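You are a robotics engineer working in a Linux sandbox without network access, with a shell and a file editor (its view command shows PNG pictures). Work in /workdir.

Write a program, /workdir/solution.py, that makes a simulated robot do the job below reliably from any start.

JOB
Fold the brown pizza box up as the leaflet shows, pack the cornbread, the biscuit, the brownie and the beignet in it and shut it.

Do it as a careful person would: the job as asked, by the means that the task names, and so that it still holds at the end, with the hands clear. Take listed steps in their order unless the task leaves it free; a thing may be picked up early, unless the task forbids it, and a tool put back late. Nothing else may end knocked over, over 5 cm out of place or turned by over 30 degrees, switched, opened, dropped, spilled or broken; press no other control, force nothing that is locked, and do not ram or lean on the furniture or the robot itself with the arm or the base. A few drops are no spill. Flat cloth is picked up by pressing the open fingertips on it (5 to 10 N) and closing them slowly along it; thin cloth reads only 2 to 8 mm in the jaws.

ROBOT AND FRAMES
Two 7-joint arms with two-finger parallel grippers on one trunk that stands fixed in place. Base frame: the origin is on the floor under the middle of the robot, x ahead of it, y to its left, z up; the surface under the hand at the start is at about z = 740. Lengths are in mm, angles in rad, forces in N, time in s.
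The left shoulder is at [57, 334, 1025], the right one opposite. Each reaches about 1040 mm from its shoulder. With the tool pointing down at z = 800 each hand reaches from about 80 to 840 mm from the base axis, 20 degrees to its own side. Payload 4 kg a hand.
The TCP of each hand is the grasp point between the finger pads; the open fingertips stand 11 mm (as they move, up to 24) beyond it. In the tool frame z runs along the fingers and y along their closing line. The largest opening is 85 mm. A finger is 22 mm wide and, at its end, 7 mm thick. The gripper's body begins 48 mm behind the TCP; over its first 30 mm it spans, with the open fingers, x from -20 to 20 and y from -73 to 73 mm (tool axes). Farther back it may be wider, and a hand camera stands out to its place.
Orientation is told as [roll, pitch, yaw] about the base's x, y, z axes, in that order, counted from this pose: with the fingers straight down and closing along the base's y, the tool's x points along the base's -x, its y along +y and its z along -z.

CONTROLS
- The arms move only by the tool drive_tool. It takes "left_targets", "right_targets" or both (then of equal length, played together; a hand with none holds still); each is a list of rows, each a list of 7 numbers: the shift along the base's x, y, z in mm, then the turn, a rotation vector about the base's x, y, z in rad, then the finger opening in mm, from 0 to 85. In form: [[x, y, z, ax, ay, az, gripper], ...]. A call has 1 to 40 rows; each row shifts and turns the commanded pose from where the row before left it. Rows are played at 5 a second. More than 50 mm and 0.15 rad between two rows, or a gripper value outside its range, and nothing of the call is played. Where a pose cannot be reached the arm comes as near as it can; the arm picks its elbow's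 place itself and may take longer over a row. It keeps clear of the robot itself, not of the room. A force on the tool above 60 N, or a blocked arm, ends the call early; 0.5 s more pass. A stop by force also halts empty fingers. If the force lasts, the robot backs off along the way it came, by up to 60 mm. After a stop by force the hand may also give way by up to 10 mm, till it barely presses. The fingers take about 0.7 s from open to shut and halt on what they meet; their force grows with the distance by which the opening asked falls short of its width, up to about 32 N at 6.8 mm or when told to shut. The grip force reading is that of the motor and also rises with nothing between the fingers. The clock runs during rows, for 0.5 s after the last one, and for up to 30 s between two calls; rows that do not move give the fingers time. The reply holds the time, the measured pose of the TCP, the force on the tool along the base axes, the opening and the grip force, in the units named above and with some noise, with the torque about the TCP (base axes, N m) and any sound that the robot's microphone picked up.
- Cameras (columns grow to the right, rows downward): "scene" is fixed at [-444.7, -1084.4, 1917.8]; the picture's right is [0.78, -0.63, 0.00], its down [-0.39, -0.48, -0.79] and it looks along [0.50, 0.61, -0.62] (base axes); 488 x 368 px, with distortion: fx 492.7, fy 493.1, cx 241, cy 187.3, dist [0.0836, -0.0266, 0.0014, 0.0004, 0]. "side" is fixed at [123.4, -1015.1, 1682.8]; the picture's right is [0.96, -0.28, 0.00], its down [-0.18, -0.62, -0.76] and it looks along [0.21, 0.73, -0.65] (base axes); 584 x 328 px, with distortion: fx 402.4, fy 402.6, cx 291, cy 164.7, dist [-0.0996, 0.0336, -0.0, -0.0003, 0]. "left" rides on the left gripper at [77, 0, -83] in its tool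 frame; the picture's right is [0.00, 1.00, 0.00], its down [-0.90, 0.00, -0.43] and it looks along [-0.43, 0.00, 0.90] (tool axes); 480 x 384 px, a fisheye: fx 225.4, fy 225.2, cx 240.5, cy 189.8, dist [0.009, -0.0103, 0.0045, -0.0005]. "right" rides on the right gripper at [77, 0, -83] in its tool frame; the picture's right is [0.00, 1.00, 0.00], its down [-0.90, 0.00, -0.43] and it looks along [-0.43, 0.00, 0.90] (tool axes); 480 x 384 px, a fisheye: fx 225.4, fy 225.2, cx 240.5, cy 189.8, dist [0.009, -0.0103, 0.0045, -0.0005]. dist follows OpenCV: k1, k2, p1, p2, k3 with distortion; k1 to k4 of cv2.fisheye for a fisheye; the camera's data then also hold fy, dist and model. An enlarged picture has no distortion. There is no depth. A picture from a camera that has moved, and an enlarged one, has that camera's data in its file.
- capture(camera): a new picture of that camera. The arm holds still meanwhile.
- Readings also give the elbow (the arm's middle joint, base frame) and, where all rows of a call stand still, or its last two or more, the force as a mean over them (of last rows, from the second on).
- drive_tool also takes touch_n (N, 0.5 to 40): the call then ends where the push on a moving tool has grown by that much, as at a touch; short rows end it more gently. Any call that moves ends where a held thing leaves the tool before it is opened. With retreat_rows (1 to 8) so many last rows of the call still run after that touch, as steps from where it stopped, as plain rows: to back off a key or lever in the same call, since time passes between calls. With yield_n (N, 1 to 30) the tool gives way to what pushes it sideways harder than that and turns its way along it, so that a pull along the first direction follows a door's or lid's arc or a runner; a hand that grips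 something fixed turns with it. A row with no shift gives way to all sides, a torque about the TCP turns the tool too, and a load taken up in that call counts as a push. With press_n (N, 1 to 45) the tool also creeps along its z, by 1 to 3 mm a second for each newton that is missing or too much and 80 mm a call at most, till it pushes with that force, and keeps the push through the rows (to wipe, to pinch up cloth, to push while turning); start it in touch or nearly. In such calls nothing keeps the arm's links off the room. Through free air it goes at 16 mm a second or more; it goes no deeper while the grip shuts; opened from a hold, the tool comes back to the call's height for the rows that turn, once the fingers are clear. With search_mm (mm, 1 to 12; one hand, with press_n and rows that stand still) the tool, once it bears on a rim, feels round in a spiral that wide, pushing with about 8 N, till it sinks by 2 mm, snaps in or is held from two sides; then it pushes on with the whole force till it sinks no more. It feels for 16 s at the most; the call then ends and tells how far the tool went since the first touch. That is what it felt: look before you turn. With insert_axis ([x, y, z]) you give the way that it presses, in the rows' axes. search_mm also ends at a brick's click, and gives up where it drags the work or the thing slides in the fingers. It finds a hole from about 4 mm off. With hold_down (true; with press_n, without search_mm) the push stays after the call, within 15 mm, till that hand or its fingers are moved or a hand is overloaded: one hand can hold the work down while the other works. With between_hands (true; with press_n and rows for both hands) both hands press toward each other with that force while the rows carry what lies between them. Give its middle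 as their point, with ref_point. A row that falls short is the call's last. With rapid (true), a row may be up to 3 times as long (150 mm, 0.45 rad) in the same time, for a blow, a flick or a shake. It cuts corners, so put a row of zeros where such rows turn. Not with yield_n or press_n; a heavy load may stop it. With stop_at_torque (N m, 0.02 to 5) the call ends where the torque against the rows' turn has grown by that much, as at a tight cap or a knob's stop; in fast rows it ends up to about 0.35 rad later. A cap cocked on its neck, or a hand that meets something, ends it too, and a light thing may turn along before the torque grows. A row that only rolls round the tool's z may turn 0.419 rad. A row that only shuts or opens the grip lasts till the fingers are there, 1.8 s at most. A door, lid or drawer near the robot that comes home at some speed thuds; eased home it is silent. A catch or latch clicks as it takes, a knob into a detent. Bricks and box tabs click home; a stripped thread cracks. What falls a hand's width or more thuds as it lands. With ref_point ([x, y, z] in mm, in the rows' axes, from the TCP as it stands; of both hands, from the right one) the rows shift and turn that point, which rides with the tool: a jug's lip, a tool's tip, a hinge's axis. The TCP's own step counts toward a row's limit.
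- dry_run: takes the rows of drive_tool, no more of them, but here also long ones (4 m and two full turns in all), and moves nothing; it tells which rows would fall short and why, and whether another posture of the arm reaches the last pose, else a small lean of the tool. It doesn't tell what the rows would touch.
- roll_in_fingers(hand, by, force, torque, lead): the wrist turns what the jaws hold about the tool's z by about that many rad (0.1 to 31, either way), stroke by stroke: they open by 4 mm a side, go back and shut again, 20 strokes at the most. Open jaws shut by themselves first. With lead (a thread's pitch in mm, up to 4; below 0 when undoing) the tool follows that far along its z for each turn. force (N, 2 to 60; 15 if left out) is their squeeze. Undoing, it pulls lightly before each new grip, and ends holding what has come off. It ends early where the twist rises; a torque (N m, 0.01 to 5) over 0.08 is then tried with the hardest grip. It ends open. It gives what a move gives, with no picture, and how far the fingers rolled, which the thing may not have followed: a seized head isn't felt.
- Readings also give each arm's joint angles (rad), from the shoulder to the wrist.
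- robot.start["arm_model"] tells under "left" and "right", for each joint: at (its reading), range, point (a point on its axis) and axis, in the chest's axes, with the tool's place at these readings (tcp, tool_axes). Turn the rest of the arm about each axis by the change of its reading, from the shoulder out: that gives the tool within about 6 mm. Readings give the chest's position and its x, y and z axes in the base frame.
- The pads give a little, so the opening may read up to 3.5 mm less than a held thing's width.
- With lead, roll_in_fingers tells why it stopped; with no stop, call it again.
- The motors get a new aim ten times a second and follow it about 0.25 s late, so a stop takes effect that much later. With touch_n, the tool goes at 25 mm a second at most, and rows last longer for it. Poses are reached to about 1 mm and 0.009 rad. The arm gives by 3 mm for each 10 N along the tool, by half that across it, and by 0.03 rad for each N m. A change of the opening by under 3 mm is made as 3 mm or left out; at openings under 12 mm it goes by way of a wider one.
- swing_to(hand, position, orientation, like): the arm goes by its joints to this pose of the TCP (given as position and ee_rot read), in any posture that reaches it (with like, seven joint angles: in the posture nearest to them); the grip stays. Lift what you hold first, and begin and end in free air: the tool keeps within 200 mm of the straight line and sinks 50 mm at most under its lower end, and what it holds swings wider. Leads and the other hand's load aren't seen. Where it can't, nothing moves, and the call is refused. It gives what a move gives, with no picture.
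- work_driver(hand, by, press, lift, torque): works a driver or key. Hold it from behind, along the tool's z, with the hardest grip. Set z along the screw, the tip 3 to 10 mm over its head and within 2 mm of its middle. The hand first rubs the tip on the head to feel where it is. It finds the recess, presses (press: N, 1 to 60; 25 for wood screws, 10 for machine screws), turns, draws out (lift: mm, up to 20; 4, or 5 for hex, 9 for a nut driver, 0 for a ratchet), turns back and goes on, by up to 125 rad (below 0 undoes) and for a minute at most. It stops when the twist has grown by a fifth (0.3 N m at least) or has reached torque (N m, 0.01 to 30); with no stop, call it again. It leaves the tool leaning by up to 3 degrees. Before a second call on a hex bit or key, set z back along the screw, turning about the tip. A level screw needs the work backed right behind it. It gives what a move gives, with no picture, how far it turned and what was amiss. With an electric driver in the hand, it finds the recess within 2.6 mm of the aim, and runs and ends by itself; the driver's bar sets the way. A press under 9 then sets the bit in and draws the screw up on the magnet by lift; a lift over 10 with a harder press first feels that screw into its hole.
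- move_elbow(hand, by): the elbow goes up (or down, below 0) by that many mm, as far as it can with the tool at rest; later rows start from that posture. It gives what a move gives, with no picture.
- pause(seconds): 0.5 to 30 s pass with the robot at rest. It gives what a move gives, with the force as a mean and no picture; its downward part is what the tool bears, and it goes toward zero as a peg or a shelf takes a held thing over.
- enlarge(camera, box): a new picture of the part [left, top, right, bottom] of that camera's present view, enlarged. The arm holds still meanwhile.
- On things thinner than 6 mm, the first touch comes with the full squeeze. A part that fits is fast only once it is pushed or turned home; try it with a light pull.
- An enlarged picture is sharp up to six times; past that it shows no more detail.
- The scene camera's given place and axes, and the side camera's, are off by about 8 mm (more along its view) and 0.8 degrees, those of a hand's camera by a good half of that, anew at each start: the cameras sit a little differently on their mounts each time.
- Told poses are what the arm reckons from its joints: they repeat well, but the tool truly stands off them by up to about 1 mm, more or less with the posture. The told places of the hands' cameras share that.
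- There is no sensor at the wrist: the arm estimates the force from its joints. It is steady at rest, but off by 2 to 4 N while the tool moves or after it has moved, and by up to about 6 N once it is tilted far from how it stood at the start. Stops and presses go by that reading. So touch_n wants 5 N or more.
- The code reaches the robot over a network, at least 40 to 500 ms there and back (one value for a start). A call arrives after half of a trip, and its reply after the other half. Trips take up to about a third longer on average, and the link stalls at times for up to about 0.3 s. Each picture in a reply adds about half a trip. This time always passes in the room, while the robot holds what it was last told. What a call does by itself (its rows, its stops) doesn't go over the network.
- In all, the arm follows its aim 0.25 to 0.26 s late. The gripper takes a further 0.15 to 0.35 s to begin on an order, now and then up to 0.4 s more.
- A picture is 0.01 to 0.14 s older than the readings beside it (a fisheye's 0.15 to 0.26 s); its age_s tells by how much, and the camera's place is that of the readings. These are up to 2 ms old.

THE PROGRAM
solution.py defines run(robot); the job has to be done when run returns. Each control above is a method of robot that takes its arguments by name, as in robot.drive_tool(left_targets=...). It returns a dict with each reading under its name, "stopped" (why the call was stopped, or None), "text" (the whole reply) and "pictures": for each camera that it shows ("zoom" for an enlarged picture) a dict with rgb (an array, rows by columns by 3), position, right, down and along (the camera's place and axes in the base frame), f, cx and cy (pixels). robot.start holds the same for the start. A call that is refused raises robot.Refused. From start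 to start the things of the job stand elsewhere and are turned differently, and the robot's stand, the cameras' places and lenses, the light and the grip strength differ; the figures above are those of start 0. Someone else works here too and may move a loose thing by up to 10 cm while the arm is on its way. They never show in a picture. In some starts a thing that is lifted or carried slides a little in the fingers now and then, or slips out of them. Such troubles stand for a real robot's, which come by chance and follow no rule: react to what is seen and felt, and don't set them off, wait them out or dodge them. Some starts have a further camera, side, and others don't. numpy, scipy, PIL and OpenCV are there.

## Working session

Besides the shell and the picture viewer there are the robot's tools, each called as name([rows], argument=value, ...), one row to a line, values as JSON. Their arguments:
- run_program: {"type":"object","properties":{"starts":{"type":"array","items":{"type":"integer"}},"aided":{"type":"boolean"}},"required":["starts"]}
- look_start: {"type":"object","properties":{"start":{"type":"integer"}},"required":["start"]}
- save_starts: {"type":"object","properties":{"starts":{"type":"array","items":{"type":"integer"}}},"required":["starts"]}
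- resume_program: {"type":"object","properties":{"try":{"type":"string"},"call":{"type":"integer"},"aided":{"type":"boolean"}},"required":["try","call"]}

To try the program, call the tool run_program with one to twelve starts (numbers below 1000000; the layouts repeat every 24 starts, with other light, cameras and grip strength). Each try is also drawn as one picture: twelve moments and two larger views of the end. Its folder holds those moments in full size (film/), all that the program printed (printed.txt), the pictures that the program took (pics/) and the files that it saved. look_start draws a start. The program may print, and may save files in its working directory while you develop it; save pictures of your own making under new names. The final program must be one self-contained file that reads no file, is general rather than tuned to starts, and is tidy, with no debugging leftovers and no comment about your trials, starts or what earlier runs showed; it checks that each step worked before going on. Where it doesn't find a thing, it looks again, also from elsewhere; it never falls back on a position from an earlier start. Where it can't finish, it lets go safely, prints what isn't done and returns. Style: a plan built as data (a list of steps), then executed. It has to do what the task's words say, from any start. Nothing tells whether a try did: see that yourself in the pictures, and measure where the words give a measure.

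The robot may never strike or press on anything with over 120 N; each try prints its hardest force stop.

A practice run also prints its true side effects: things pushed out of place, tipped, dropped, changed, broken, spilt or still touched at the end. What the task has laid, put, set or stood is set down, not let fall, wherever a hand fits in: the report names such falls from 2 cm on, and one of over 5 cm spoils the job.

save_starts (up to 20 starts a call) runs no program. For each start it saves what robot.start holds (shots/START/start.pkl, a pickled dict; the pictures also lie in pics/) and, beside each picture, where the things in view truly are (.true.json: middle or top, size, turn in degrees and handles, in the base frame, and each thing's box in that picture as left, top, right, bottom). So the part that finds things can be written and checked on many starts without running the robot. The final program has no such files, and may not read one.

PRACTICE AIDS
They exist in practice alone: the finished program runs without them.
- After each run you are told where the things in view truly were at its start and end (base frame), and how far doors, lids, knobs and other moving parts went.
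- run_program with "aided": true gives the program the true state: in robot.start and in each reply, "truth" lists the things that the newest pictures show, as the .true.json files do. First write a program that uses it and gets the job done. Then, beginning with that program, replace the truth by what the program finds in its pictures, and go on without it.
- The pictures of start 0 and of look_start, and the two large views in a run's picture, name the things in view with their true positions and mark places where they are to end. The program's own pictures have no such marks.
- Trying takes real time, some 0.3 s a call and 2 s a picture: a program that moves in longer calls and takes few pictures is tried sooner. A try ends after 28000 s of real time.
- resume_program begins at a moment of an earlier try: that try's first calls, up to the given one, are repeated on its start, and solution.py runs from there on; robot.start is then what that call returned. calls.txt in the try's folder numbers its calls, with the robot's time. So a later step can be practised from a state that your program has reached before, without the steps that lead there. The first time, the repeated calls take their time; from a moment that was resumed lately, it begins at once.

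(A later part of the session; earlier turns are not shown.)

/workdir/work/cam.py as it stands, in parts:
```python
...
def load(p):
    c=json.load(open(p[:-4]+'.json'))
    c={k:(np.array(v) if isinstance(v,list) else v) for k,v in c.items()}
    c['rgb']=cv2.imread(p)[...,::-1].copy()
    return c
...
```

```bash
cd /workdir/work; cat s_plan.py; cat mk.sh dev.py
```

```text
# ---------------------------------------------------------------- the plan

class Job:
    """What is known of the table, the box and the food, and the means to look again."""

    def __init__(self, robot):
        self.arms = Arms(robot)
        self.cameras = {hand: Camera() for hand in HANDS}
        self.box = self.table_edge = self.free_until = None
        self.locked = False
        self.foods = {}

    def views(self, hands=HANDS):
        return [View(hand, self.cameras[hand], self.arms.robot.capture(camera=hand)["pictures"][hand],
                     self.arms.measured(hand)) for hand in hands]

    def look(self, unsure=(), hands=HANDS):
        """Find the box again and tell how far it has moved."""
        ends = [(0, 90, 0), (0, -200, 0)]
        before = self.box.world(ends)
        loose = [name for name in CREASES if unsure and not (self.locked and name in LOCKED)]
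        track_box(self.box, self.views(hands), self.table_edge, loose, unsure)
        return np.linalg.norm(self.box.world(ends) - before, axis=1).max()

    def look_at_food(self, view=None):
        """Note the pastries that the left camera shows, and tell their names."""
        view = view or self.views(["left"])[0]
        seen = []
        for name in FOODS:
            food, known = spot_food(view, name, self.box, self.table_edge), self.foods.get(name)
            hidden = known and np.isnan(view.at(view.warmth, [known.world((0, 0, 35))]))[0]
            if food and not (hidden and known.distance(food.origin) > 0):
                self.foods[name] = food
                seen.append(name)
        return seen


def survey(job, attempt=0):
    """Look over the table from several places: find the blank, the free room and the food."""
    arms, views = job.arms, []
    for hand in HANDS:
        arms.unwind(hand, 180)
        arms.untwist(hand)
    for x, y, height in ((350, -100, 300), (440, -165, 260)):
        arms.travel(**{hand: Frame().tip((x, y + 160 * SIDE[hand] - 60 * (attempt % 3), height), tool(180))
                       for hand in HANDS})
        views += job.views()
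    box = find_blank(views)
    arms.travel(**{hand: box.tip((-50, v, 170), box.reachable(hand, [(-50, v, 170)], tool(180)))
                   for hand, v in (("left", 110), ("right", -210))})
    views += job.views()
    arms.travel(**{hand: box.tip((0, v, 175), holder_axes(box, hand, (0, v, 175), 4))
                   for hand, v in (("left", 45), ("right", -200))})
    views += job.views()
    calibrate(job.cameras, views, box)
    job.table_edge, job.free_until = map_table(views[:6], box)
    job.box = box
    job.look_at_food(views[0])


def recover(job, panels):
    """Let go of everything, lift the hands clear and see how the box stands now."""
    arms = job.arms
    for hand in HANDS:
        arms.adopt(hand)
        if arms.aim[hand].opening > 0:
            arms.let_go(hand, min(arms.aim[hand].opening + 20, 85))
    arms.travel(20, **{hand: arms.raised(hand, 130) for hand in HANDS})
    if job.box:
        watch(job, panels)


Step = namedtuple("Step", "title station action arguments panels is_done")
FLAT, ROLLED = (237, -170), (122, -60)  # clearance and most_y, before and after the front wall is up
ELBOW_ROOM = 425  # the least x at which the left arm gets to the near side of the box


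def folding(title, station, action, arguments, panels, least):
    return Step(title, station, action, arguments, panels,
                lambda job: all(job.box.angles[name] > least for name in panels))


PLAN = [
    Step("find the blank", None, survey, (), (), lambda job: job.box is not None),
    folding("fold the far wall up", Station(154, *FLAT), crease, ["far wall"], ["far wall"], 80),
    folding("fold the near wall up", Station(182, *FLAT, ELBOW_ROOM), crease, ["near wall"], ["near wall"], 80),
    folding("fold the back ears in", Station(179, *FLAT), fold_ears, ["back"], EARS["back"], EAR_FOLDED),
    folding("fold the front ears in", Station(179, *FLAT), fold_ears, ["front"], EARS["front"], EAR_FOLDED),
    Step("roll the front wall and lock it", Station(179, *FLAT), roll_front, (), FRONT, lambda job: job.locked),
    folding("fold the near wing", Station(167, *ROLLED, ELBOW_ROOM), crease, ["near wing"], ["near wing"], 82),
    folding("fold the far wing", Station(167, *ROLLED), crease, ["far wing"], ["far wing"], 82),
    folding("fold the flap", Station(167, *ROLLED), crease, ["flap"], ["flap"], 45),
    folding("raise the back wall", Station(167, *ROLLED), raise_back, (), ["back wall"], 20),
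    *[Step("pack the " + name, None, pack, [name], (), lambda job, name=name: is_on_spot(job, name)) for name in FOODS],
    Step("check the packing", None, repack, (), (), lambda job: all(is_packed(job, name) for name in FOODS)),
    folding("shut the lid", None, shut_lid, (), LID, 74),
]


def carry_out(job, step, refused):
    """Try a step until it is seen to be done; tell whether it is."""
    for attempt in range(4):
        try:
            if step.station:
                square_up(job, step.station)
            step.action(job, *step.arguments, attempt=attempt)
        except (Trouble, refused) as trouble:
            print(f"{step.title}: {trouble}")
            try:
                recover(job, step.panels)
            except (Trouble, refused) as trouble:
                print(f"backing off: {trouble}")
                continue
        if step.is_done(job):
            return True
    return False


def run(robot):
    job = Job(robot)
    for index, step in enumerate(PLAN):
        if not carry_out(job, step, robot.Refused):
            print("Not done:", "; ".join(later.title for later in PLAN[index:]))
            return
    print("The box is folded, packed and shut.")
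#!/bin/bash
# usage: mk.sh final | mk.sh "dict(truth=1)" [extra.py]
cd /workdir/work
P="s_base.py s_model.py $(ls s_vision.py 2>/dev/null) s_skills.py s_plan.py"
if [ "$1" = final ]; then cat $P > ../solution.py; else (cat $P; echo "CFG=$1"; cat dev.py $2) > ../solution.py; fi
python3 -m py_compile ../solution.py && rm -rf ../__pycache__


# ================= DEV ONLY =================
import sys, pickle, traceback, time as _time
np.set_printoptions(precision=1, suppress=True, linewidth=220)
LOG = open('log.txt', 'w')
_print=print
def log(*a): _print(*a, file=LOG, flush=True)
TN = {'right side':'near wall','left side':'far wall','right front ear':'near front ear','left front ear':'far front ear','right back ear':'near back ear','left back ear':'far back ear',
      'right lid wing':'near wing','left lid wing':'far wing','lid flap':'flap','brown pizza box':'box'}
AB = {'near wall':'NW','far wall':'FW','near front ear':'nfe','far front ear':'ffe','near back ear':'nbe','far back ear':'fbe','near wing':'nwg','far wing':'fwg','flap':'flap','front wall':'FR','wall top':'WT','inner wall':'IW','back wall':'BW','lid':'lid'}
class D: truth={}; now={}; seen={}; job=None; n=0; shots=[]; step=''
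class Spy:
    def __init__(s, r): s.r=r; s.start=r.start; s.Refused=r.Refused; s.take(r.start)
    def take(s, r):
        if 'truth' in r:
            D.now={}
            for t in r['truth']:
                n=t['name'].replace('brown pizza box ',''); D.now[TN.get(n,n)]=t
            D.truth.update(D.now)
        return r
    def __getattr__(s, k):
        f=getattr(s.r,k)
        def g(**kw):
            r=s.take(f(**kw))
            if k=='capture': D.shots.append((kw['camera'],r['pictures'][kw['camera']],{q:r[q] for q in r if q.startswith(('left_','right_','time'))},dict(D.now)))
            return r
        return g
def true_place():
    b=D.truth['box']; c=np.array(b['centre'][:2],float); yaw=b['yaw']%360-180
    A=[(0,0)];P=[c]
    for n in ('near wall','far wall','front wall','back wall'):
        if n in D.now: A.append(PANELS[n].hinge);P.append(D.now[n]['pivot'][:2])
    A=np.array(A,float);P=np.array(P);a=A-A.mean(0);p=P-P.mean(0)
    if len(A)>3 and b['tilt']<2:
        y=np.degrees(np.arctan2((a[:,0]*p[:,1]-a[:,1]*p[:,0]).sum(),(a*p).sum()))
        yaw=float(np.clip(y,yaw-.5,yaw+.5)); c=P.mean(0)-turn(Z,yaw)[:2,:2]@A.mean(0)
    return np.array([*c,yaw])
def changes():
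    A={AB[n]:round(t['now']) for n,t in D.now.items() if n in AB}
    if 'box' in D.now: b=D.now['box']; A['box']=(*[round(x) for x in b['centre']],round(b['yaw']%360-180),b['tilt'])
    for n in FOODS:
        if n in D.now: A[n[:4]]=(*[round(x) for x in D.now[n]['centre']],D.now[n]['tilt'])
    o=' '.join(f"{n}{a}".replace(' ','') for n,a in sorted(A.items()) if D.seen.get(n,0)!=a); D.seen.update(A); return o
def report(arms, hands, aims=None):
    r=arms.reply; box=D.job.box or Frame(); v=lambda a,f='%.0f':','.join(f%x for x in a)
    fr=sys._getframe(1); names=[]
    while fr:
        if fr.f_code.co_name not in('follow','_follow_','_wait_','report','run','carry_out','<module>','<lambda>') and fr.f_code.co_filename==report.__code__.co_filename: names.append(f'{fr.f_code.co_name}:{fr.f_lineno}')
        fr=fr.f_back
    std=('time','position','ee_rot','ft_force','wrist_torque','gripper_width','grasp_force','joint angles','elbow','chest','joints allow','mean force','stops so far')
    ex=[l for l in r['text'].split('\n') if l and not any(k in l.split(':')[0] for k in std)]
    o=[]
    for h in hands:
        m=arms.measured(h); tip=box.local(m.position+m.axes[:,2]*tip_length(m.opening))
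        e=(m.position-aims[h].position)@box.axes if aims else None
        o.append(f"{h[0]}[{v(tip)}] F[{v(arms.force(h)@box.axes)}] w{m.opening:.0f}/{r[h+'_grasp_force']:.0f}"+(f" e[{v(e)}]" if aims and np.abs(e).max()>2.5 else ''))
    log(' t%.0f'%r['time'],names[0].split(':')[0][:3] if len(names)>1 else '',names[min(1,len(names)-1)] if names[0].split(':')[0] in('travel','press','set_opening') else names[0],*o,'|',changes(),*['!'+e[:200] for e in ex])
_follow=Arms.follow
def _follow_(s, step=40, still=0, touch=None, **paths):
    aims={h:(p if isinstance(p,Pose) else p[-1]) for h,p in paths.items()}
    n=max(1 if isinstance(p,Pose) else len(p) for p in paths.values()); k=CFG.get('fine')
    if k and n>k+1:
        for i in range(0,n,k): _follow_(s,step,still*(i+k>=n),touch,**{h:p[i:i+k] for h,p in paths.items()}); log('     ',elbows(D.job),*[np.array(s.reply[h+'_joint angles']) for h in paths],'Fo',s.force(OTHER[list(paths)[0]]))
        return
    try: _follow(s,step,still,touch,**paths)
    finally: report(s,list(paths),aims)
Arms.follow=_follow_
_wait=Arms.wait
def _wait_(s,seconds): _wait(s,seconds); report(s,HANDS if seconds>1 else ['left'])
Arms.wait=_wait_
def dump(job, kw):
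    D.n+=1
    shots=[(c,{**p,'rgb':cv2.imencode('.png',p['rgb'])[1]},r,t) for c,p,r,t in D.shots]; D.now={}
    for s in D.shots: D.now.update(s[3])
    st={k:v for k,v in job.__dict__.items() if k in('table_edge','free_until','locked')}
    if job.box: st['state']=job.box.state
    st['foods']={n:(f.place,f.rest) for n,f in job.foods.items()}; st['cams']={h:(c.mount,c.table_colour) for h,c in job.cameras.items()}
    pickle.dump(dict(step=D.step,kw=kw,shots=shots,truth=dict(D.truth),now=dict(D.now),place=true_place() if 'box' in D.truth else None,job=st,t=job.arms.reply['time']),open('look%03d.pkl'%D.n,'wb')); D.shots=[]
def elbows(job):
    r=job.arms.reply
    return ' '.join(f"{h[0]}E{np.round(r[h+'_elbow']).astype(int).tolist()} j1 {r[h+'_joint angles'][0]:.1f} j7 {r[h+'_joint angles'][6]:.1f}".replace(', ',',') for h in HANDS)
_look=Job.look
def look(job, unsure=(), hands=HANDS):
    try: return _look(job,unsure,hands)
    finally:
        dump(job,dict(unsure=list(unsure))); b=job.box
        log('LOOK',D.n,b.place,'err',b.place-true_place() if 'box' in D.now else '',*[f"{AB[n]}={b.angles[n]:.0f}" for n in unsure],elbows(job),changes())
Job.look=look
_lf=Job.look_at_food
def look_at_food(job, view=None):
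    seen=_lf(job,view); dump(job,dict(food=seen))
    log('FOOD',D.n,*[f"{n[:4]}{job.foods[n].place}r{job.foods[n].rest:.0f}"+(f"e{job.foods[n].place[:2]-D.now[n]['centre'][:2]}" if n in D.now else '') for n in seen],changes())
    if view: log('TABLE',job.table_edge,job.free_until,job.box.place,*[c.mount for c in job.cameras.values()])
    return seen
Job.look_at_food=look_at_food
_st=still_there
def still_there(job,name,tolerance):
    low=job.arms.measured('left').position[2]<TABLE+100; f=None
    try: f=_st(job,name,tolerance if not(low and CFG.get('lenient')) else 999); return f
    except Trouble:
        if not(low and CFG.get('lenient')): raise
    finally:
        dump(job,dict(still=name)); log('FOOD',D.n,'still',f and (f.place-job.foods[name].place,f.place[:2]-D.now[name]['centre'][:2] if name in D.now else ''),changes())
_ih=in_hand
def in_hand(job,name):
    global seen_mean
    sm=seen_mean; v=[]
    def seen_mean(x): v.append((sm(x),np.isfinite(x).mean())); return v[-1][0]
    try: r=_ih(job,name)
    finally: seen_mean=sm
    dump(job,dict(hand=name)); log('FOOD',D.n,'hand %s %.2f %.2f'%(name,*v[0]),D.now.get(name,{}).get('centre'),changes()); return r
_cg=choose_grip
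def choose_grip(job,food):
    g=_cg(job,food); log('GRIP',g); return g
def print(*a): _print(*a); log('PRINT',*a)
_carry=carry_out
def carry_out(job, step, refused):
    D.step=step.title; log('=====',D.titles.index(step.title),step.title,'t%.1f'%job.arms.reply['time'],'real %.0f'%(_time.time()-D.t0))
    ok=_carry(job,step,refused); log('  ->',ok,job.box and {AB[n]:round(a) for n,a in job.box.angles.items() if abs(a)>2}); return ok
_init=Job.__init__
def init(job, robot):
    D.job=job; _init(job,robot)
    st=CFG.get('job')
    if st:
        for h in HANDS:
            job.arms.aim[h]=job.arms.aim[h]._replace(opening=0 if job.arms.aim[h].opening<2 else job.arms.aim[h].opening)
            job.cameras[h].mount[:],job.cameras[h].table_colour=st['cams'][h][0],np.array(st['cams'][h][1])
        job.box=Box(); job.box.state=np.array(st['state']); job.table_edge,job.free_until,job.locked=st['table_edge'],st['free_until'],st['locked']
        for n,(p,r) in st['foods'].items(): f=job.foods[n]=Food(n,0,0); f.place=np.array(p); f.rest=r
Job.__init__=init
_run=run
def run(robot):
    D.t0=_time.time()
    global PLAN
    D.titles=[s.title for s in PLAN]; PLAN=PLAN[CFG.get('first',0):CFG.get('last',99)]
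    try: _run(Spy(robot))
    except SystemExit: pass
    except Exception: log(traceback.format_exc()); _print(traceback.format_exc()[-300:])
```

```bash
cd /workdir; ls; ls tries 2>/dev/null | tail -20; cat work/s_vision.py
```

```text
pics
runs
shots
solution.py
start0
work
# ---------------------------------------------------------------- seeing

LEAST_STEP = 0.04
TONES = {"table": (0, 0, 0), "board": (-0.19, 0.01, 0), "card": (0.17, 0.02, 0.02),
         **{name: kind.tone for name, kind in FOODS.items()}}


def sample(image, pixels):
    pixels = np.asarray(pixels, np.float32)
    flat = pixels.reshape(-1, pixels.shape[-2], 2)
    return cv2.remap(image, flat, None, cv2.INTER_LINEAR).reshape(pixels.shape[:-1] + image.shape[2:])


class Camera:
    """How far a hand's camera sits off its told pose, and the table's colour in its pictures."""

    def __init__(self):
        self.mount = np.zeros(6)
        self.table_colour = np.full(3, 100.0)


class View:
    """One picture of a hand's fisheye camera."""

    def __init__(self, hand, camera, picture, pose):
        self.hand, self.camera, self.mount, self.lens = hand, camera, camera.mount, picture
        self.told_axes = np.array([picture["right"], picture["down"], picture["along"]]).T
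        self.rgb = cv2.GaussianBlur(picture["rgb"].astype(np.float32), (0, 0), 0.8)
        rows, columns = np.indices(self.rgb.shape[:2])
        self.offsets = np.dstack([(columns - picture["cx"]) / picture["f"], (rows - picture["cy"]) / picture["fy"]])
        clear = np.linalg.norm(self.offsets, axis=2) < 1.03
        (left, row), (right, _) = self.project([pose.position + pose.axes @ (11, y, tip_length(pose.opening))
                                                for y in (-pose.opening / 2, pose.opening / 2)])
        beside_jaws = np.maximum(left - columns, columns - right)
        clear &= rows < row + np.where(beside_jaws < -7, 100, np.clip(beside_jaws - 36, -8, 30))
        self.clear = clear.astype(np.float32)
        self.balance()

    def balance(self):
        """Express each pixel's tone as warmth, greenness and brightness relative to the table."""
        table = self.camera.table_colour
        red, green, blue = np.moveaxis(self.rgb * (table.mean() / table), 2, 0)
        total = red + green + blue + 30
        self.tones = np.dstack([(red - blue) / total, 1.5 * (2 * green - red - blue) / total,
                                0.08 * np.log(total / (table.sum() + 30))]).astype(np.float32)
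        self.warmth = np.ascontiguousarray(self.tones[..., 0])

    def likeness(self, name):
        """From -1 to 1: how much nearer each pixel's tone is to this thing's than to any other's."""
        gaps = {thing: np.linalg.norm(self.tones - np.float32(tone), axis=2) for thing, tone in TONES.items()}
        own = gaps.pop(name)
        return np.clip((np.min(list(gaps.values()), 0) - own) / 0.03, -1, 1) * self.clear

    def at(self, image, points):
        """An image's values where these points show; NaN where they do not."""
        pixels = self.project(points)
        return np.where(sample(self.clear, pixels) > 0.99, sample(image, pixels), np.nan)

    def distort(self, angle):
        return angle * np.polyval([*self.lens["dist"][::-1], 1], np.minimum(angle, 1.5) ** 2)

    def project(self, points, mount=None):
        lens, mount = self.lens, self.mount if mount is None else mount
        local = ((np.asarray(points) - lens["position"]) @ self.told_axes - mount[:3]) @ turn(mount[3:], 1)
        off_axis = np.hypot(local[..., 0], local[..., 1]) + 1e-9
        scale = self.distort(np.arctan2(off_axis, local[..., 2])) / off_axis
        return local[..., :2] * scale[..., None] * (lens["f"], lens["fy"]) + (lens["cx"], lens["cy"])

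    def ground(self, height=0):
        """Where the ray of each pixel meets the level this high above the table."""
        radius = np.linalg.norm(self.offsets, axis=2) + 1e-9
        angles = np.linspace(0, 1.5, 60)
        angle = np.interp(radius, self.distort(angles), angles)
        rays = np.dstack([self.offsets * (np.sin(angle) / radius)[..., None], np.cos(angle)])
        rays = rays @ (self.told_axes @ turn(self.mount[3:], 1)).T
        eye = self.lens["position"] + self.told_axes @ self.mount[:3]
        return eye[:2] + rays[..., :2] * ((eye[2] - TABLE - height) / np.maximum(-rays[..., 2:], 0.05))

    def cover(self, solids):
        """The pixels that solids hide. Each is a stack of rings: (layers, points, 3)."""
        mask = np.zeros(self.clear.shape, np.uint8)
        ends = np.cumsum([solid.shape[1] for solid in solids])[:-1]
        pixels = (np.clip(self.project(np.hstack(solids)), -2000, 2000) * 8).astype(np.int32)
        for rings in np.split(pixels, ends, axis=1):
            for ring in rings:
                cv2.fillPoly(mask, [np.ascontiguousarray(ring)], 1, shift=3)
        return mask

    def silhouette(self, solids):
        """Ring points on the visible outline of solids: their indices and outward normals."""
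        covered = self.cover(solids).astype(np.float32)
        rings = [self.project(solid) for solid in solids]
        ahead, behind = (np.hstack([np.roll(ring, k, 1) - ring for ring in rings]).mean(0) * -k for k in (-1, 1))
        lengths = np.linalg.norm(ahead, axis=1) * np.linalg.norm(behind, axis=1)
        straight = np.flatnonzero((lengths > 0.5) & ((ahead * behind).sum(1) > 0.9 * lengths))
        normals = (ahead + behind)[straight] @ [[0, 1], [-1, 0]]
        normals /= np.linalg.norm(normals, axis=1, keepdims=True)
        points, normals = np.r_[straight, straight], np.r_[normals, -normals]
        pixels = np.hstack(rings)
        layers = (pixels[:, points] * normals).sum(2).argmax(0)
        probes = pixels[layers, points][:, None] + normals[:, None] * np.array([-3, 2.5, 5])[:, None]
        inside = sample(covered, probes) > 0.5
        keep = inside[:, 0] & ~inside[:, 1:].any(1) & (sample(self.clear, probes) > 0.99).all(1)
        return layers[keep], points[keep], normals[keep]

    def edges(self, pixels, normals, reach):
        """How far along each normal the warmth steps down most, and by how much."""
        steps = np.arange(-reach - 2.5, reach + 2.6, 0.5)
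        line = pixels[:, None] + normals[:, None] * steps[:, None]
        profile = np.mean([sample(self.warmth, line + normals[:, None, ::-1] * (k, -k)) for k in (-1.5, 0, 1.5)], 0)
        drop = cv2.filter2D(profile, -1, np.array([[1, 2, 2, 1, 0, -1, -2, -2, -1]]) / 6)
        best = drop[:, 5:-5].argmax(1) + 5
        before, top, after = (drop[np.arange(len(drop)), best + k] for k in (-1, 0, 1))
        return steps[best] + np.clip(0.25 * (after - before) / np.maximum(2 * top - before - after, 1e-6), -0.5, 0.5), top


def climb(score, state, steps, rounds):
    """Pattern search: move along one axis at a time while the score grows, then halve the steps."""
    best, steps = score(state), np.array(steps, float)
    for _ in range(rounds):
        moves = [np.eye(len(state))[i] * steps[i] * sign for i in np.flatnonzero(steps) for sign in (1, -1)]
        for _ in range(12):
            scores = [score(state + move) for move in moves]
            if max(scores) <= best:
                break
            best, state = max(scores), state + moves[int(np.argmax(scores))]
        steps /= 2
    return state


def fit_outline(shape, state, spread, views, reaches=(8, 5, 3, 2, 2)):
    """Fit the outline of shape(state) to where the warmth steps down in the views.

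    `spread` tells how far each number of the state may be off. With twelve more numbers in
    it, the mounts of both cameras are fitted too. Returns the state and the share of the
    outline that lies on an edge."""
    size, spread = len(state), np.asarray(spread, float)
    mounts = {view.hand: view.mount for view in views}
    values = np.concatenate([state, *[mounts.get(hand, np.zeros(6)) for hand in HANDS]])
    prior, free, share = values.copy(), np.flatnonzero(spread), 0.0

    def pixels(values, picks):
        points = np.hstack(shape(values[:size]))
        return [view.project(points[layer, index], values[size + 6 * HANDS.index(view.hand):][:6])
                for view, (layer, index, _) in picks]

    for reach in reaches:
        solids = shape(values[:size])
        picks = [(view, view.silhouette(solids)) for view in views]
        picks = [(view, pick) for view, pick in picks if len(pick[0])]
        if sum(len(pick[0]) for _, pick in picks) < 15:
            return state, 0.0
        now = pixels(values, picks)
        misses, drops = np.hstack([view.edges(at, pick[2], reach) for at, (view, pick) in zip(now, picks)])
        now, normals = np.vstack(now), np.vstack([pick[2] for _, pick in picks])
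        slopes = np.array([((np.vstack(pixels(values + np.eye(len(values))[i] * 0.05, picks)) - now) * normals).sum(1)
                           for i in free]).T / 0.05
        change, stiffness = np.zeros(len(free)), 4 / spread[free] ** 2
        for _ in range(6):
            left_over = misses - slopes @ change
            weights = (drops > LEAST_STEP) / (1 + (left_over / (0.3 * reach)) ** 2) ** 2
            weighted = slopes.T * weights
            change = np.linalg.solve(weighted @ slopes + np.diag(stiffness),
                                     weighted @ misses + stiffness * (prior - values)[free])
        values[free] += change
        share = np.mean((drops > LEAST_STEP) & (np.abs(left_over) < 1.5))
        for hand, mount in mounts.items():
            mount[:] = values[size + 6 * HANDS.index(hand):][:6]
    return values[:size], share


def ring(outline, spacing=5):
    corners = np.array(outline, float)
    return np.vstack([np.linspace(a, b, int(np.linalg.norm(b - a) / spacing) + 1, endpoint=False)
                      for a, b in zip(corners, np.roll(corners, -1, 0))])


def stack(rings, heights):
    return np.array([np.c_[points, np.full(len(points), z)] for points, z in zip(rings, heights)])


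FLAT_SOLIDS = {name: stack([ring(panel.outline)] * 3, (0, CARD / 2, CARD)) for name, panel in PANELS.items()}


def box_shape(state):
    box = Box()
    box.state = state
    return [FLAT_SOLIDS[name] @ axes.T + shift for name, (axes, shift) in box.bends().items()]


def level(xs, ys, height):
    return np.dstack([*np.meshgrid(xs, ys, indexing="ij"), np.full((len(xs), len(ys)), TABLE + height)])


def seen_mean(layers):
    """The mean of the values that were seen, 0 where there is none."""
    return np.nansum(layers, 0) / np.maximum(np.isfinite(layers).sum(0), 1)


def footprint(box, xs, ys):
    """The cells of a grid on the table that lie under the box."""
    mask = np.zeros((len(xs), len(ys)), np.uint8)
    for solid in box_shape(box.state):
        cells = (solid[0, :, 1::-1] - (ys[0], xs[0])) / (xs[1] - xs[0])
        cv2.fillPoly(mask, [np.round(cells).astype(np.int32)], 1)
    return mask


def grown(mask, cells):
    return cv2.dilate(mask.astype(np.uint8), np.ones((2 * cells + 1,) * 2))


def overlap(solids, images):
    """The sum of each view's image over the pixels that the solids cover."""
    return sum(float(image[view.cover(solids) > 0].sum()) for view, image in images.items())


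def find_blank(views):
    """The flat blank, as the place where its shape is warmest against its surroundings."""
    xs, ys, around = np.arange(50, 950, 4), np.arange(-950, 550, 4), np.arange(-420, 421, 4)
    layers = np.array([view.at(view.warmth, level(xs, ys, CARD)) for view in views])
    warmth = np.clip(seen_mean(layers), -0.1, 0.2).astype(np.float32)
    best, box = 0.05, None
    for yaw in range(-60, 61, 2):
        inside = footprint(Box(yaw=yaw), around, around)
        rim, margin = (grown(1 - inside, 5) & inside), grown(inside, 5) - inside
        contrast = cv2.filter2D(warmth, -1, rim / rim.sum() - margin / margin.sum())
        i, j = np.unravel_index(contrast.argmax(), contrast.shape)
        if contrast[i, j] > best:
            best, box = contrast[i, j], Box(xs[i], ys[j], yaw)
    if box is None:
        raise Trouble("the blank is not in sight")
    return box


def calibrate(cameras, views, box):
    """Take the cameras' mounts and the table's colour from views of the flat blank."""
    for camera in cameras.values():
        camera.mount[:] = 0
    spread = np.r_[20, 20, 5, np.zeros(len(box.angles)), [5, 5, 5, 0.5, 0.5, 0.5] * 2]
    box.state, _ = fit_outline(box_shape, box.state, spread, views, (12, 8, 5, 3, 2, 2))
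    for view in views:
        state, share = fit_outline(box_shape, box.state, spread[:3], [view])
        if share < 0.4 or np.abs(state - box.state).max() > 4:
            raise Trouble("the views of the blank do not agree")
    for hand, camera in cameras.items():
        margins = []
        for view in [view for view in views if view.hand == hand]:
            inside = view.cover(box_shape(box.state))
            margin = (grown(inside, 25) > grown(inside, 5)) & (view.clear > 0)
            margins.append(view.rgb[margin & (view.warmth < np.median(view.warmth[inside > 0]) - 0.11)])
        camera.table_colour = np.median(np.vstack(margins), 0)
    for view in views:
        view.balance()


def map_table(views, box):
    """The x of the table's near edge, and the y at which other things begin to stand on it."""
    xs, ys = box.place[0] + np.arange(-400, 400, 3), box.place[1] + np.arange(-700, 700, 3)
    layers = np.array([np.abs(view.at(view.warmth, level(xs, ys, 0))) for view in views])
    blank = grown(footprint(box, xs, ys), 3) > 0
    bare = (layers < 0.028).any(0) & ~blank
    taken = np.isfinite(layers).any(0) & ~bare & ~blank
    first = 4 + np.argmax([(bare[i + 2] & bare[i + 4] & taken[i - 2] & taken[i - 4]).sum()
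                           for i in range(4, len(xs) // 2)])
    things = cv2.erode(taken[first + 5:first + 100].astype(np.uint8), np.ones((5, 5))).any(0)
    return xs[first], min(ys[things & (ys > box.place[1])], default=ys[-1]) - 6


def track_box(box, views, table_edge, loose, unsure):
    """Fit the box to new views. Unsure panels may stand at any angle, loose ones a little off."""
    images = {view: np.clip((view.warmth - 0.08) / 0.04, -1, view.ground()[..., 0] > table_edge) * view.clear
              for view in views}
    names = ["x", "y", "yaw", *box.angles]
    expected = box.state

    def score(state):
        return overlap(box_shape(state), images) - 3 * np.abs(state - expected).sum()

    state = climb(score, expected, np.r_[16, 16, 4, np.zeros(len(box.angles))], 3)
    for name in list(unsure) * 2:
        state = max((np.where(np.array(names) == name, angle, state)
                     for angle in (box.angles[name], *range(0, 91, 6))), key=score)
    if unsure:
        state = climb(score, state, [4, 4, 1] + [4 * (name in unsure) for name in box.angles], 2)
    spread = [10, 10, 3] + [10 if name in unsure else 3 * (name in loose) for name in box.angles]
    state, _ = fit_outline(box_shape, state, spread, views)
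    covered = overlap(box_shape(state), {view: np.abs(image) for view, image in images.items()})
    if overlap(box_shape(state), images) < 0.7 * covered or covered < 2000:
        raise Trouble("the box is not in sight")
    box.state = np.r_[state[:3], np.maximum(state[3:], 0)]


def food_shape(kind, place, rest):
    """A pastry as a stack of rounded rectangles."""
    bearings = np.arange(7.5, 360, 15)
    rim = np.c_[cos(bearings), sin(bearings)]
    outline = ring(np.sign(rim) * (np.array(kind.size[:2]) / 2 - kind.corner) + kind.corner * rim, 4)
    rings = [outline * scale for scale in (kind.top, 1, 1, kind.top)]
    return [Frame(*place).world(stack(rings, rest + kind.size[2] * np.array([0.03, 0.35, 0.65, 0.97])))]


def spot_food(view, name, box, table_edge):
    """Where a pastry lies in a view, or None."""
    kind, likeness = FOODS[name], view.likeness(name)
    xs, ys = table_edge + np.arange(6, 380, 3), view.lens["position"][1] + np.arange(-240, 240, 3)
    alike = view.at(np.maximum(likeness, 0), level(xs, ys, kind.size[2] + BOARD / 2))
    radii = 3 * np.hypot(*np.mgrid[-17:18, -17:18])

    def mean(area):
        seen = cv2.filter2D(np.isfinite(alike).astype(np.float32), -1, area / area.sum())
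        return cv2.filter2D(np.nan_to_num(alike), -1, area / area.sum()) / np.maximum(seen, 0.5)

    contrast = cv2.blur(mean(radii < 20) - 2 * mean((radii > 38) & (radii < 52)), (3, 3))
    blobs = cv2.morphologyEx((alike > 0).astype(np.uint8), cv2.MORPH_OPEN, np.ones((3, 3)))
    _, labels, sizes, _ = cv2.connectedComponentsWithStats(blobs)
    contrast[3 * sizes[:, 2:4].max(1)[labels] > 100] = 0
    i, j = np.unravel_index(contrast.argmax(), contrast.shape)
    if contrast[i, j] < 0.5:
        return None
    food = Food(name, xs[i], ys[j])
    beside = food.world(stack([ring(mirrored([(38, -38), (38, 38)]))], [BOARD]))
    if np.all(np.abs(box.local(food.origin)[:2]) < 86):
        food.rest = CARD
    elif seen_mean(np.sign(view.at(view.likeness("board"), beside).ravel())) > -0.6:
        food.rest = BOARD
    images = {view: cv2.GaussianBlur(likeness, (0, 0), 2.5)}

    def shape(place):
        return food_shape(kind, place, food.rest)

    def score(place):
        return overlap([solid[0 if kind.top == 1 else -1:] for solid in shape(place)], images)

    starts = [climb(score, food.place + (0, 0, yaw), (4, 4, 0), 2) for yaw in range(0, 180, 15)]
    food.place = climb(score, max(starts, key=score), (2, 2, 6), 3)
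    if food.rest != CARD:
        food.place, _ = fit_outline(shape, food.place, (5, 5, 20), [view], (5, 3, 2))
    return food
```

```bash
cd /workdir; ls runs | tail -24; grep -n "FOOD\|PRINT\|GRIP" runs/049_start73/log.txt | cut -c1-220 | tail -30; cat work/xk.py work/xbase.py
```

```text
039_start73
040_start73
041_start73
042_start73
043_start73
044_start73
045_start65
045_start66
045_start67
045_start68
045_start69
045_start70
045_start71
045_start73
046_start70
047_start70
048_start54
048_start61
048_start67
048_start69
049_start1022
049_start51
049_start70
049_start73
8:FOOD 1 corn[325.6  98.9  13. ]r10e[-1.4  1.9] bisc[339.6  15.   -7.5]r10e[-0.4  2. ] brow[409.4 111.5  96.3]r10e[-1.6  1.5] beig[423.   28.9  15.3]r10e[-1.   2.9] 
16:FOOD 2 corn[325.9  96.1  13.3]r10e[-1.1 -0.9] bisc[339.   13.5   6. ]r10e[-1.   0.5] brow[409.9 109.6  92.2]r10e[-1.1 -0.4] beig[422.   26.   16.2]r10e[-2.  0.] 
17:GRIP Grip(heading=np.float64(283.2907034581222), lean=0, width=48)
19:FOOD 3 still (array([ 0.9, -1.2, -0. ]), array([-0.2, -2.1])) 
20:GRIP Grip(heading=np.float64(283.25597016181956), lean=0, width=48)
23:FOOD 4 still (array([-0.4, -0.3, -0.7]), array([-0.6, -2.4])) 
25:FOOD 5 still (array([ 0.3, -1.4,  2.4]), array([ 0.1, -3.5])) 
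31:FOOD 6 corn[323.7  92.   14.5]r10e[-2.3 -2. ] bisc[338.8  11.5  -0.1]r10e[-1.2 -1.5] brow[410.1 110.2  96.4]r10e[-0.9  0.2] beig[421.6  25.8  15.7]r10e[-2.4 -0.2] 
32:GRIP Grip(heading=np.float64(239.94887252941137), lean=0, width=53)
34:FOOD 7 still (array([  0.1,   1.5, -12.1]), array([-1.1, -0. ])) 
35:GRIP Grip(heading=np.float64(242.88346208255797), lean=0, width=53)
38:FOOD 8 still (array([ 0.3,  0.8, 12.3]), array([-0.8,  0.8])) 
40:FOOD 9 still (array([-0.1,  1.2,  6.7]), array([-1.1,  1.2])) 
46:FOOD 10 corn[322.7  91.9  14.7]r10e[-3.3 -2.1] bisc[337.5  10.   -3. ]r10e[-0.5 -1. ] brow[409.  109.8  95.9]r10e[-2.  -0.2] beig[423.1  25.6  16.3]r10e[-0.9 -0.4] 
47:GRIP Grip(heading=np.float64(275.87838244788276), lean=0, width=46)
49:FOOD 11 still (array([ 1.6, -3.1,  1.3]), array([-0.4, -3.3])) 
50:GRIP Grip(heading=np.float64(277.13234262014015), lean=0, width=46)
53:FOOD 12 still (array([-0.2,  0.3, -1.1]), array([-0.6, -3. ])) 
55:FOOD 13 still (array([ -2.1,   1.3, -94.1]), array([-2.5, -2. ])) 
61:FOOD 14 corn[322.3  91.4  14.5]r10e[-3.7 -2.6] bisc[337.    9.7  -1.4]r10e[-1.  -1.3] brow[407.8 107.9 100. ]r10e[-3.2 -2.1] beig[422.7  25.8  15.7]r10e[-1.3 -0.2] 
62:GRIP Grip(heading=np.float64(285.738924224005), lean=0, width=54)
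64:FOOD 15 still (array([ 1.2, -1. ,  0.9]), array([-0.1, -1.2])) 
65:GRIP Grip(heading=np.float64(286.68134994900316), lean=0, width=54)
68:FOOD 16 still (array([1.1, 0. , 1.1]), array([ 0.9, -1.2])) 
70:FOOD 17 still None 
71:PRINT pack the beignet: the beignet has been moved
75:PRINT The box is folded, packed and shut.

def grasp(arms, o):
    r=arms.robot.r; y=arms.aim['left'].axes[:,1]; w=o+FOODS[D.step[9:]].squeeze
    def row(o,dy=0,dz=0,a=0): return [*(y*dy+Z*dz).tolist(),0,0,float(np.radians(a)),float(o)]
    def go(rows,**k): return r.drive_tool(left_targets=rows,**k)
    L=dict(corn=[.8,1.1,1.4,1.7,2],bisc=[1.8,2.2,2.6,3],brow=[2,2.5,3,3.5],beig=[.8,1.1,1.4,1.7,2,2.3])[D.step[9:13]]
    n=0; txt=[]; out={}
    for sq in L:
        Q=[]
        for i in range(8):
            dy,a=[(1.2,0),(0,2.5),(-1.2,0),(0,-2.5)][i%4]
            go([row(w+12)]*2+[row(w+12,dy,0,a)])
            q=go([row(w-sq)]*11); Q.append((bool(q['stopped']),q['left_gripper_width']-w+sq,q['left_grasp_force']))
            n+=Q[-1][0]
            if n>=2: break
        out[sq]=Q; ok=[q for q in Q if not q[0]]
        txt.append('%.1f:'%sq+''.join('x' if q[0] else '.' for q in Q)+(' F%.1f-%.1f l%.1f'%(min(q[2] for q in ok),max(q[2] for q in ok),np.mean([q[1] for q in ok])) if ok else ''))
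        if n>=2: break
    log('XX',D.step[9:13],*txt); pickle.dump(out,open('ev_%s.pkl'%D.step[9:13],'wb'))
    go([row(o+12,0)]*3); go([row(o+12,0,20)]*5); arms.wait(.5); arms.aim['left']=arms.measured('left')
    raise Skip
class Skip(Exception): pass
def xpack(job,name,attempt=0):
    box=job.box; real=box.state.copy()
    food=seek(job,name); food.kind=FOODS[name]=food.kind._replace(spot=tuple(box.local(food.origin)[:2]))
    arms=job.arms
    def over(height,opening,dy=0): return Frame(*food.place[:2]).tip((0,dy,height),jaw_axes(grip.heading,grip.lean),grip.width)._replace(opening=opening)
    grip = choose_grip(job, food)
    arms.travel(left=over(135, grip.width + 12))
    food = job.foods[name] = still_there(job, name, 12)
    grip = choose_grip(job, food)
    arms.travel(25, left=over(100, grip.width + 12))
    arms.travel(25, left=over(food.rest + food.kind.size[2] + 10, grip.width + 12))
    still_there(job, name, (16, 6))
    arms.follow(2, touch=6, left=over(food.rest + GRIP_HEIGHT, grip.width + 12))
    still_there(job, name, (18, 10))
    opening = grasp(arms, grip.width - food.kind.squeeze)
    for dy in (0,-150,0):
        arms.travel(20,left=over(82,opening,dy))
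        if not in_hand(job,name): raise Trouble('not in hand')
    arms.follow(4,left=over(food.rest+14,opening)); arms.let_go('left',grip.width+6); arms.travel(20,left=over(82,grip.width+6)); in_hand(job,name)
    arms.travel(20,left=over(130,grip.width+6))
def park(job,attempt=0): job.arms.travel(right=Frame().tip((400,-480,270),tool(180)))
PLAN=[PLAN[0],Step('park',None,park,(),(),lambda j:True)]+[Step('pack the '+n,None,xpack,[n],(),lambda j:True) for n in FOODS]
def watch(job,unsure=()): pass

_xp=xpack
def xp2(job,name,attempt=0):
    try: _xp(job,name)
    except Skip: pass
PLAN=PLAN[:2]+[Step('pack the '+n,None,xp2,[n],(),lambda j:True) for n in FOODS]

def xpack(job,name,attempt=0):
    box=job.box; real=box.state.copy()
    food=seek(job,name); food.kind=FOODS[name]=food.kind._replace(spot=tuple(box.local(food.origin)[:2]))
    arms=job.arms
    def over(height,opening,dy=0): return Frame(*food.place[:2]).tip((0,dy,height),jaw_axes(grip.heading,grip.lean),grip.width)._replace(opening=opening)
    grip = choose_grip(job, food)
    arms.travel(left=over(135, grip.width + 12))
    food = job.foods[name] = still_there(job, name, 12)
    grip = choose_grip(job, food)
    arms.travel(25, left=over(100, grip.width + 12))
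    arms.travel(25, left=over(food.rest + food.kind.size[2] + 10, grip.width + 12))
    still_there(job, name, (16, 6))
    arms.follow(2, touch=6, left=over(food.rest + GRIP_HEIGHT, grip.width + 12))
    still_there(job, name, (18, 10))
    opening = grasp(arms, grip.width - food.kind.squeeze)
    for dy in (0,-150,0):
        arms.travel(20,left=over(82,opening,dy))
        if not in_hand(job,name): raise Trouble('not in hand')
    arms.follow(4,left=over(food.rest+14,opening)); arms.let_go('left',grip.width+6); arms.travel(20,left=over(82,grip.width+6)); in_hand(job,name)
    arms.travel(20,left=over(130,grip.width+6))
def park(job,attempt=0): job.arms.travel(right=Frame().tip((400,-480,270),tool(180)))
PLAN=[PLAN[0],Step('park',None,park,(),(),lambda j:True)]+[Step('pack the '+n,None,xpack,[n],(),lambda j:True) for n in FOODS]
def watch(job,unsure=()): pass
```

```bash
cd /workdir/work; ls; cat > sh1.py <<'E'
import sys,pickle,cv2,numpy as np
fs=sys.argv[2:]; ims=[]
for f in fs:
    d=pickle.load(open(f,'rb'))
    for c,p,r,t in d['shots']:
        ims.append(cv2.imdecode(p['rgb'],1)[...,::-1])
n=len(ims); w=min(n,3); 
while len(ims)%w: ims.append(np.zeros_like(ims[0]))
cv2.imwrite(sys.argv[1],np.vstack([np.hstack(ims[i:i+w]) for i in range(0,len(ims),w)]))
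E
python3 sh1.py /tmp/a.png ../runs/049_start73/look01{5,6,7}.pkl
```

```text
b.sh
back.py
bak
cam.py
cr.py
dev.py
e1.py
e10.py
e11.py
e12.py
e13.py
e14.py
e15.py
e16.py
e17.py
e2.py
e3.py
e4.py
e5.py
e6.py
e7.py
e8.py
e9.py
ev.py
f1.py
front.py
gm.py
gs.py
ky.py
leaf1.png
leaf2.png
leaf3.png
lib.py
lifts.py
m.png
m2.png
m_left0.png
m_left1.png
m_right0.png
m_right1.png
m_scene0.png
m_scene1.png
mk.sh
mont.py
mv.py
ortho.png
ov.py
p.sh
res.py
s_base.py
s_model.py
s_plan.py
s_skills.py
s_vision.py
smoke.py
st.py
st2.py
st3.py
summ.py
tab.py
tab2.py
tab3.py
v1.py
v2.py
v3.py
v4.py
v5.py
v6.py
v7.py
vd.py
vl.py
x1.py
x2.py
xa.py
xbase.py
xg.py
xh.py
xi.py
xj.py
xk.py
```

View /tmp/a.png

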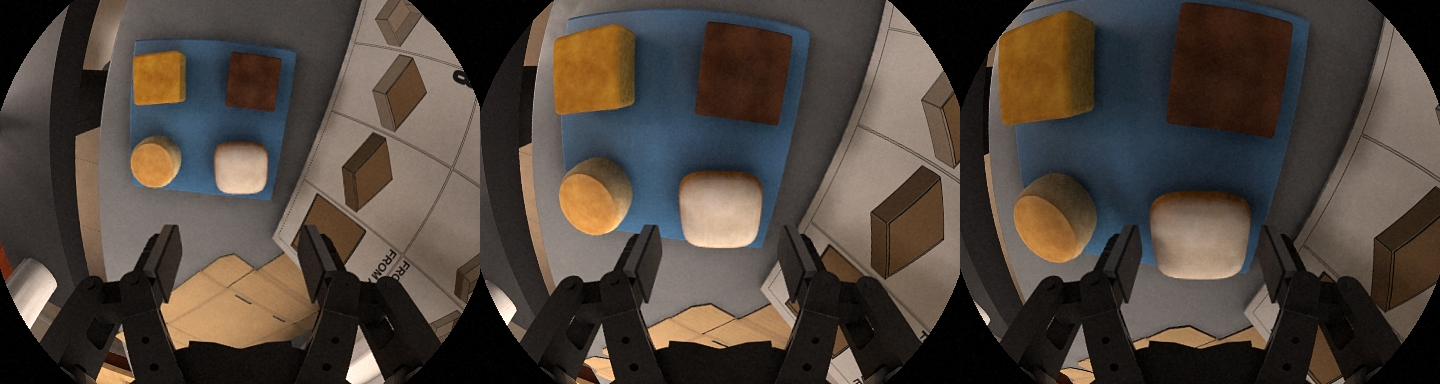

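```bash
cd /workdir/work; cat vd.py | head -60; cat v7.py | head -50
```

```text
import pickle,glob,cv2,numpy as np
def loadlook(f):
    d=pickle.load(open(f,'rb'))
    for c,p,r,t in d['shots']: p['rgb']=cv2.imdecode(p['rgb'],1)
    return d
def looks(run): return sorted(glob.glob(f'/workdir/runs/{run}/look*.pkl'))
def mont(ims,cols,out='/workdir/work/m.png',k=1):
    ims=[cv2.resize(i,None,fx=k,fy=k,interpolation=cv2.INTER_AREA) if k!=1 else i for i in ims]
    h=max(i.shape[0] for i in ims);w=max(i.shape[1] for i in ims)
    ims=[np.pad(i if i.ndim==3 else np.dstack([i]*3),((0,h-i.shape[0]),(0,w-i.shape[1]),(0,0))) for i in ims]
    while len(ims)%cols: ims.append(np.zeros_like(ims[0]))
    cv2.imwrite(out,np.vstack([np.hstack(ims[i:i+cols]) for i in range(0,len(ims),cols)])[...,::-1])
exec(open('/workdir/work/vl.py').read())
import sys
def redo(run,n,preset,unsure,loose):
    d=loadlook(f'/workdir/runs/{run}/look{n:03d}.pkl'); p=pickle.load(open(f'/workdir/runs/{run}/look{n-1:03d}.pkl','rb')); j=p['job']
    cams={h:Camera() for h in HANDS}
    for h in HANDS: cams[h].mount[:],cams[h].table_colour=j['cams'][h]
    b=Box(); b.state=np.array(j['state']); b.angles.update(preset)
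    try: track_box(b,views_of(d,cams),j['table_edge'],loose,unsure)
    except Trouble as e: print(e)
    print(run,n,b.place-d['place'],[(round(b.angles[k]),round(d['truth'][k]['now'])) for k in unsure])
FRONT=("front wall","wall top","inner wall")
redo('035_start60',20,{},FRONT,['near wall','far wall'])
redo('035_start60',20,dict.fromkeys(FRONT,90),FRONT,['near wall','far wall'])
for r in sorted(glob.glob('/workdir/runs/03[05]_*')):
    run=r.split('/')[-1]
    for n,f in enumerate(looks(run),1):
        d=pickle.load(open(f,'rb'))
        if d['kw'].get('unsure')==['lid']: redo(run,n,{"back wall": 89, "lid": 92, "flap": 88},("lid", "flap", "near wing", "far wing"),['near wing','far wing','flap']); break
```

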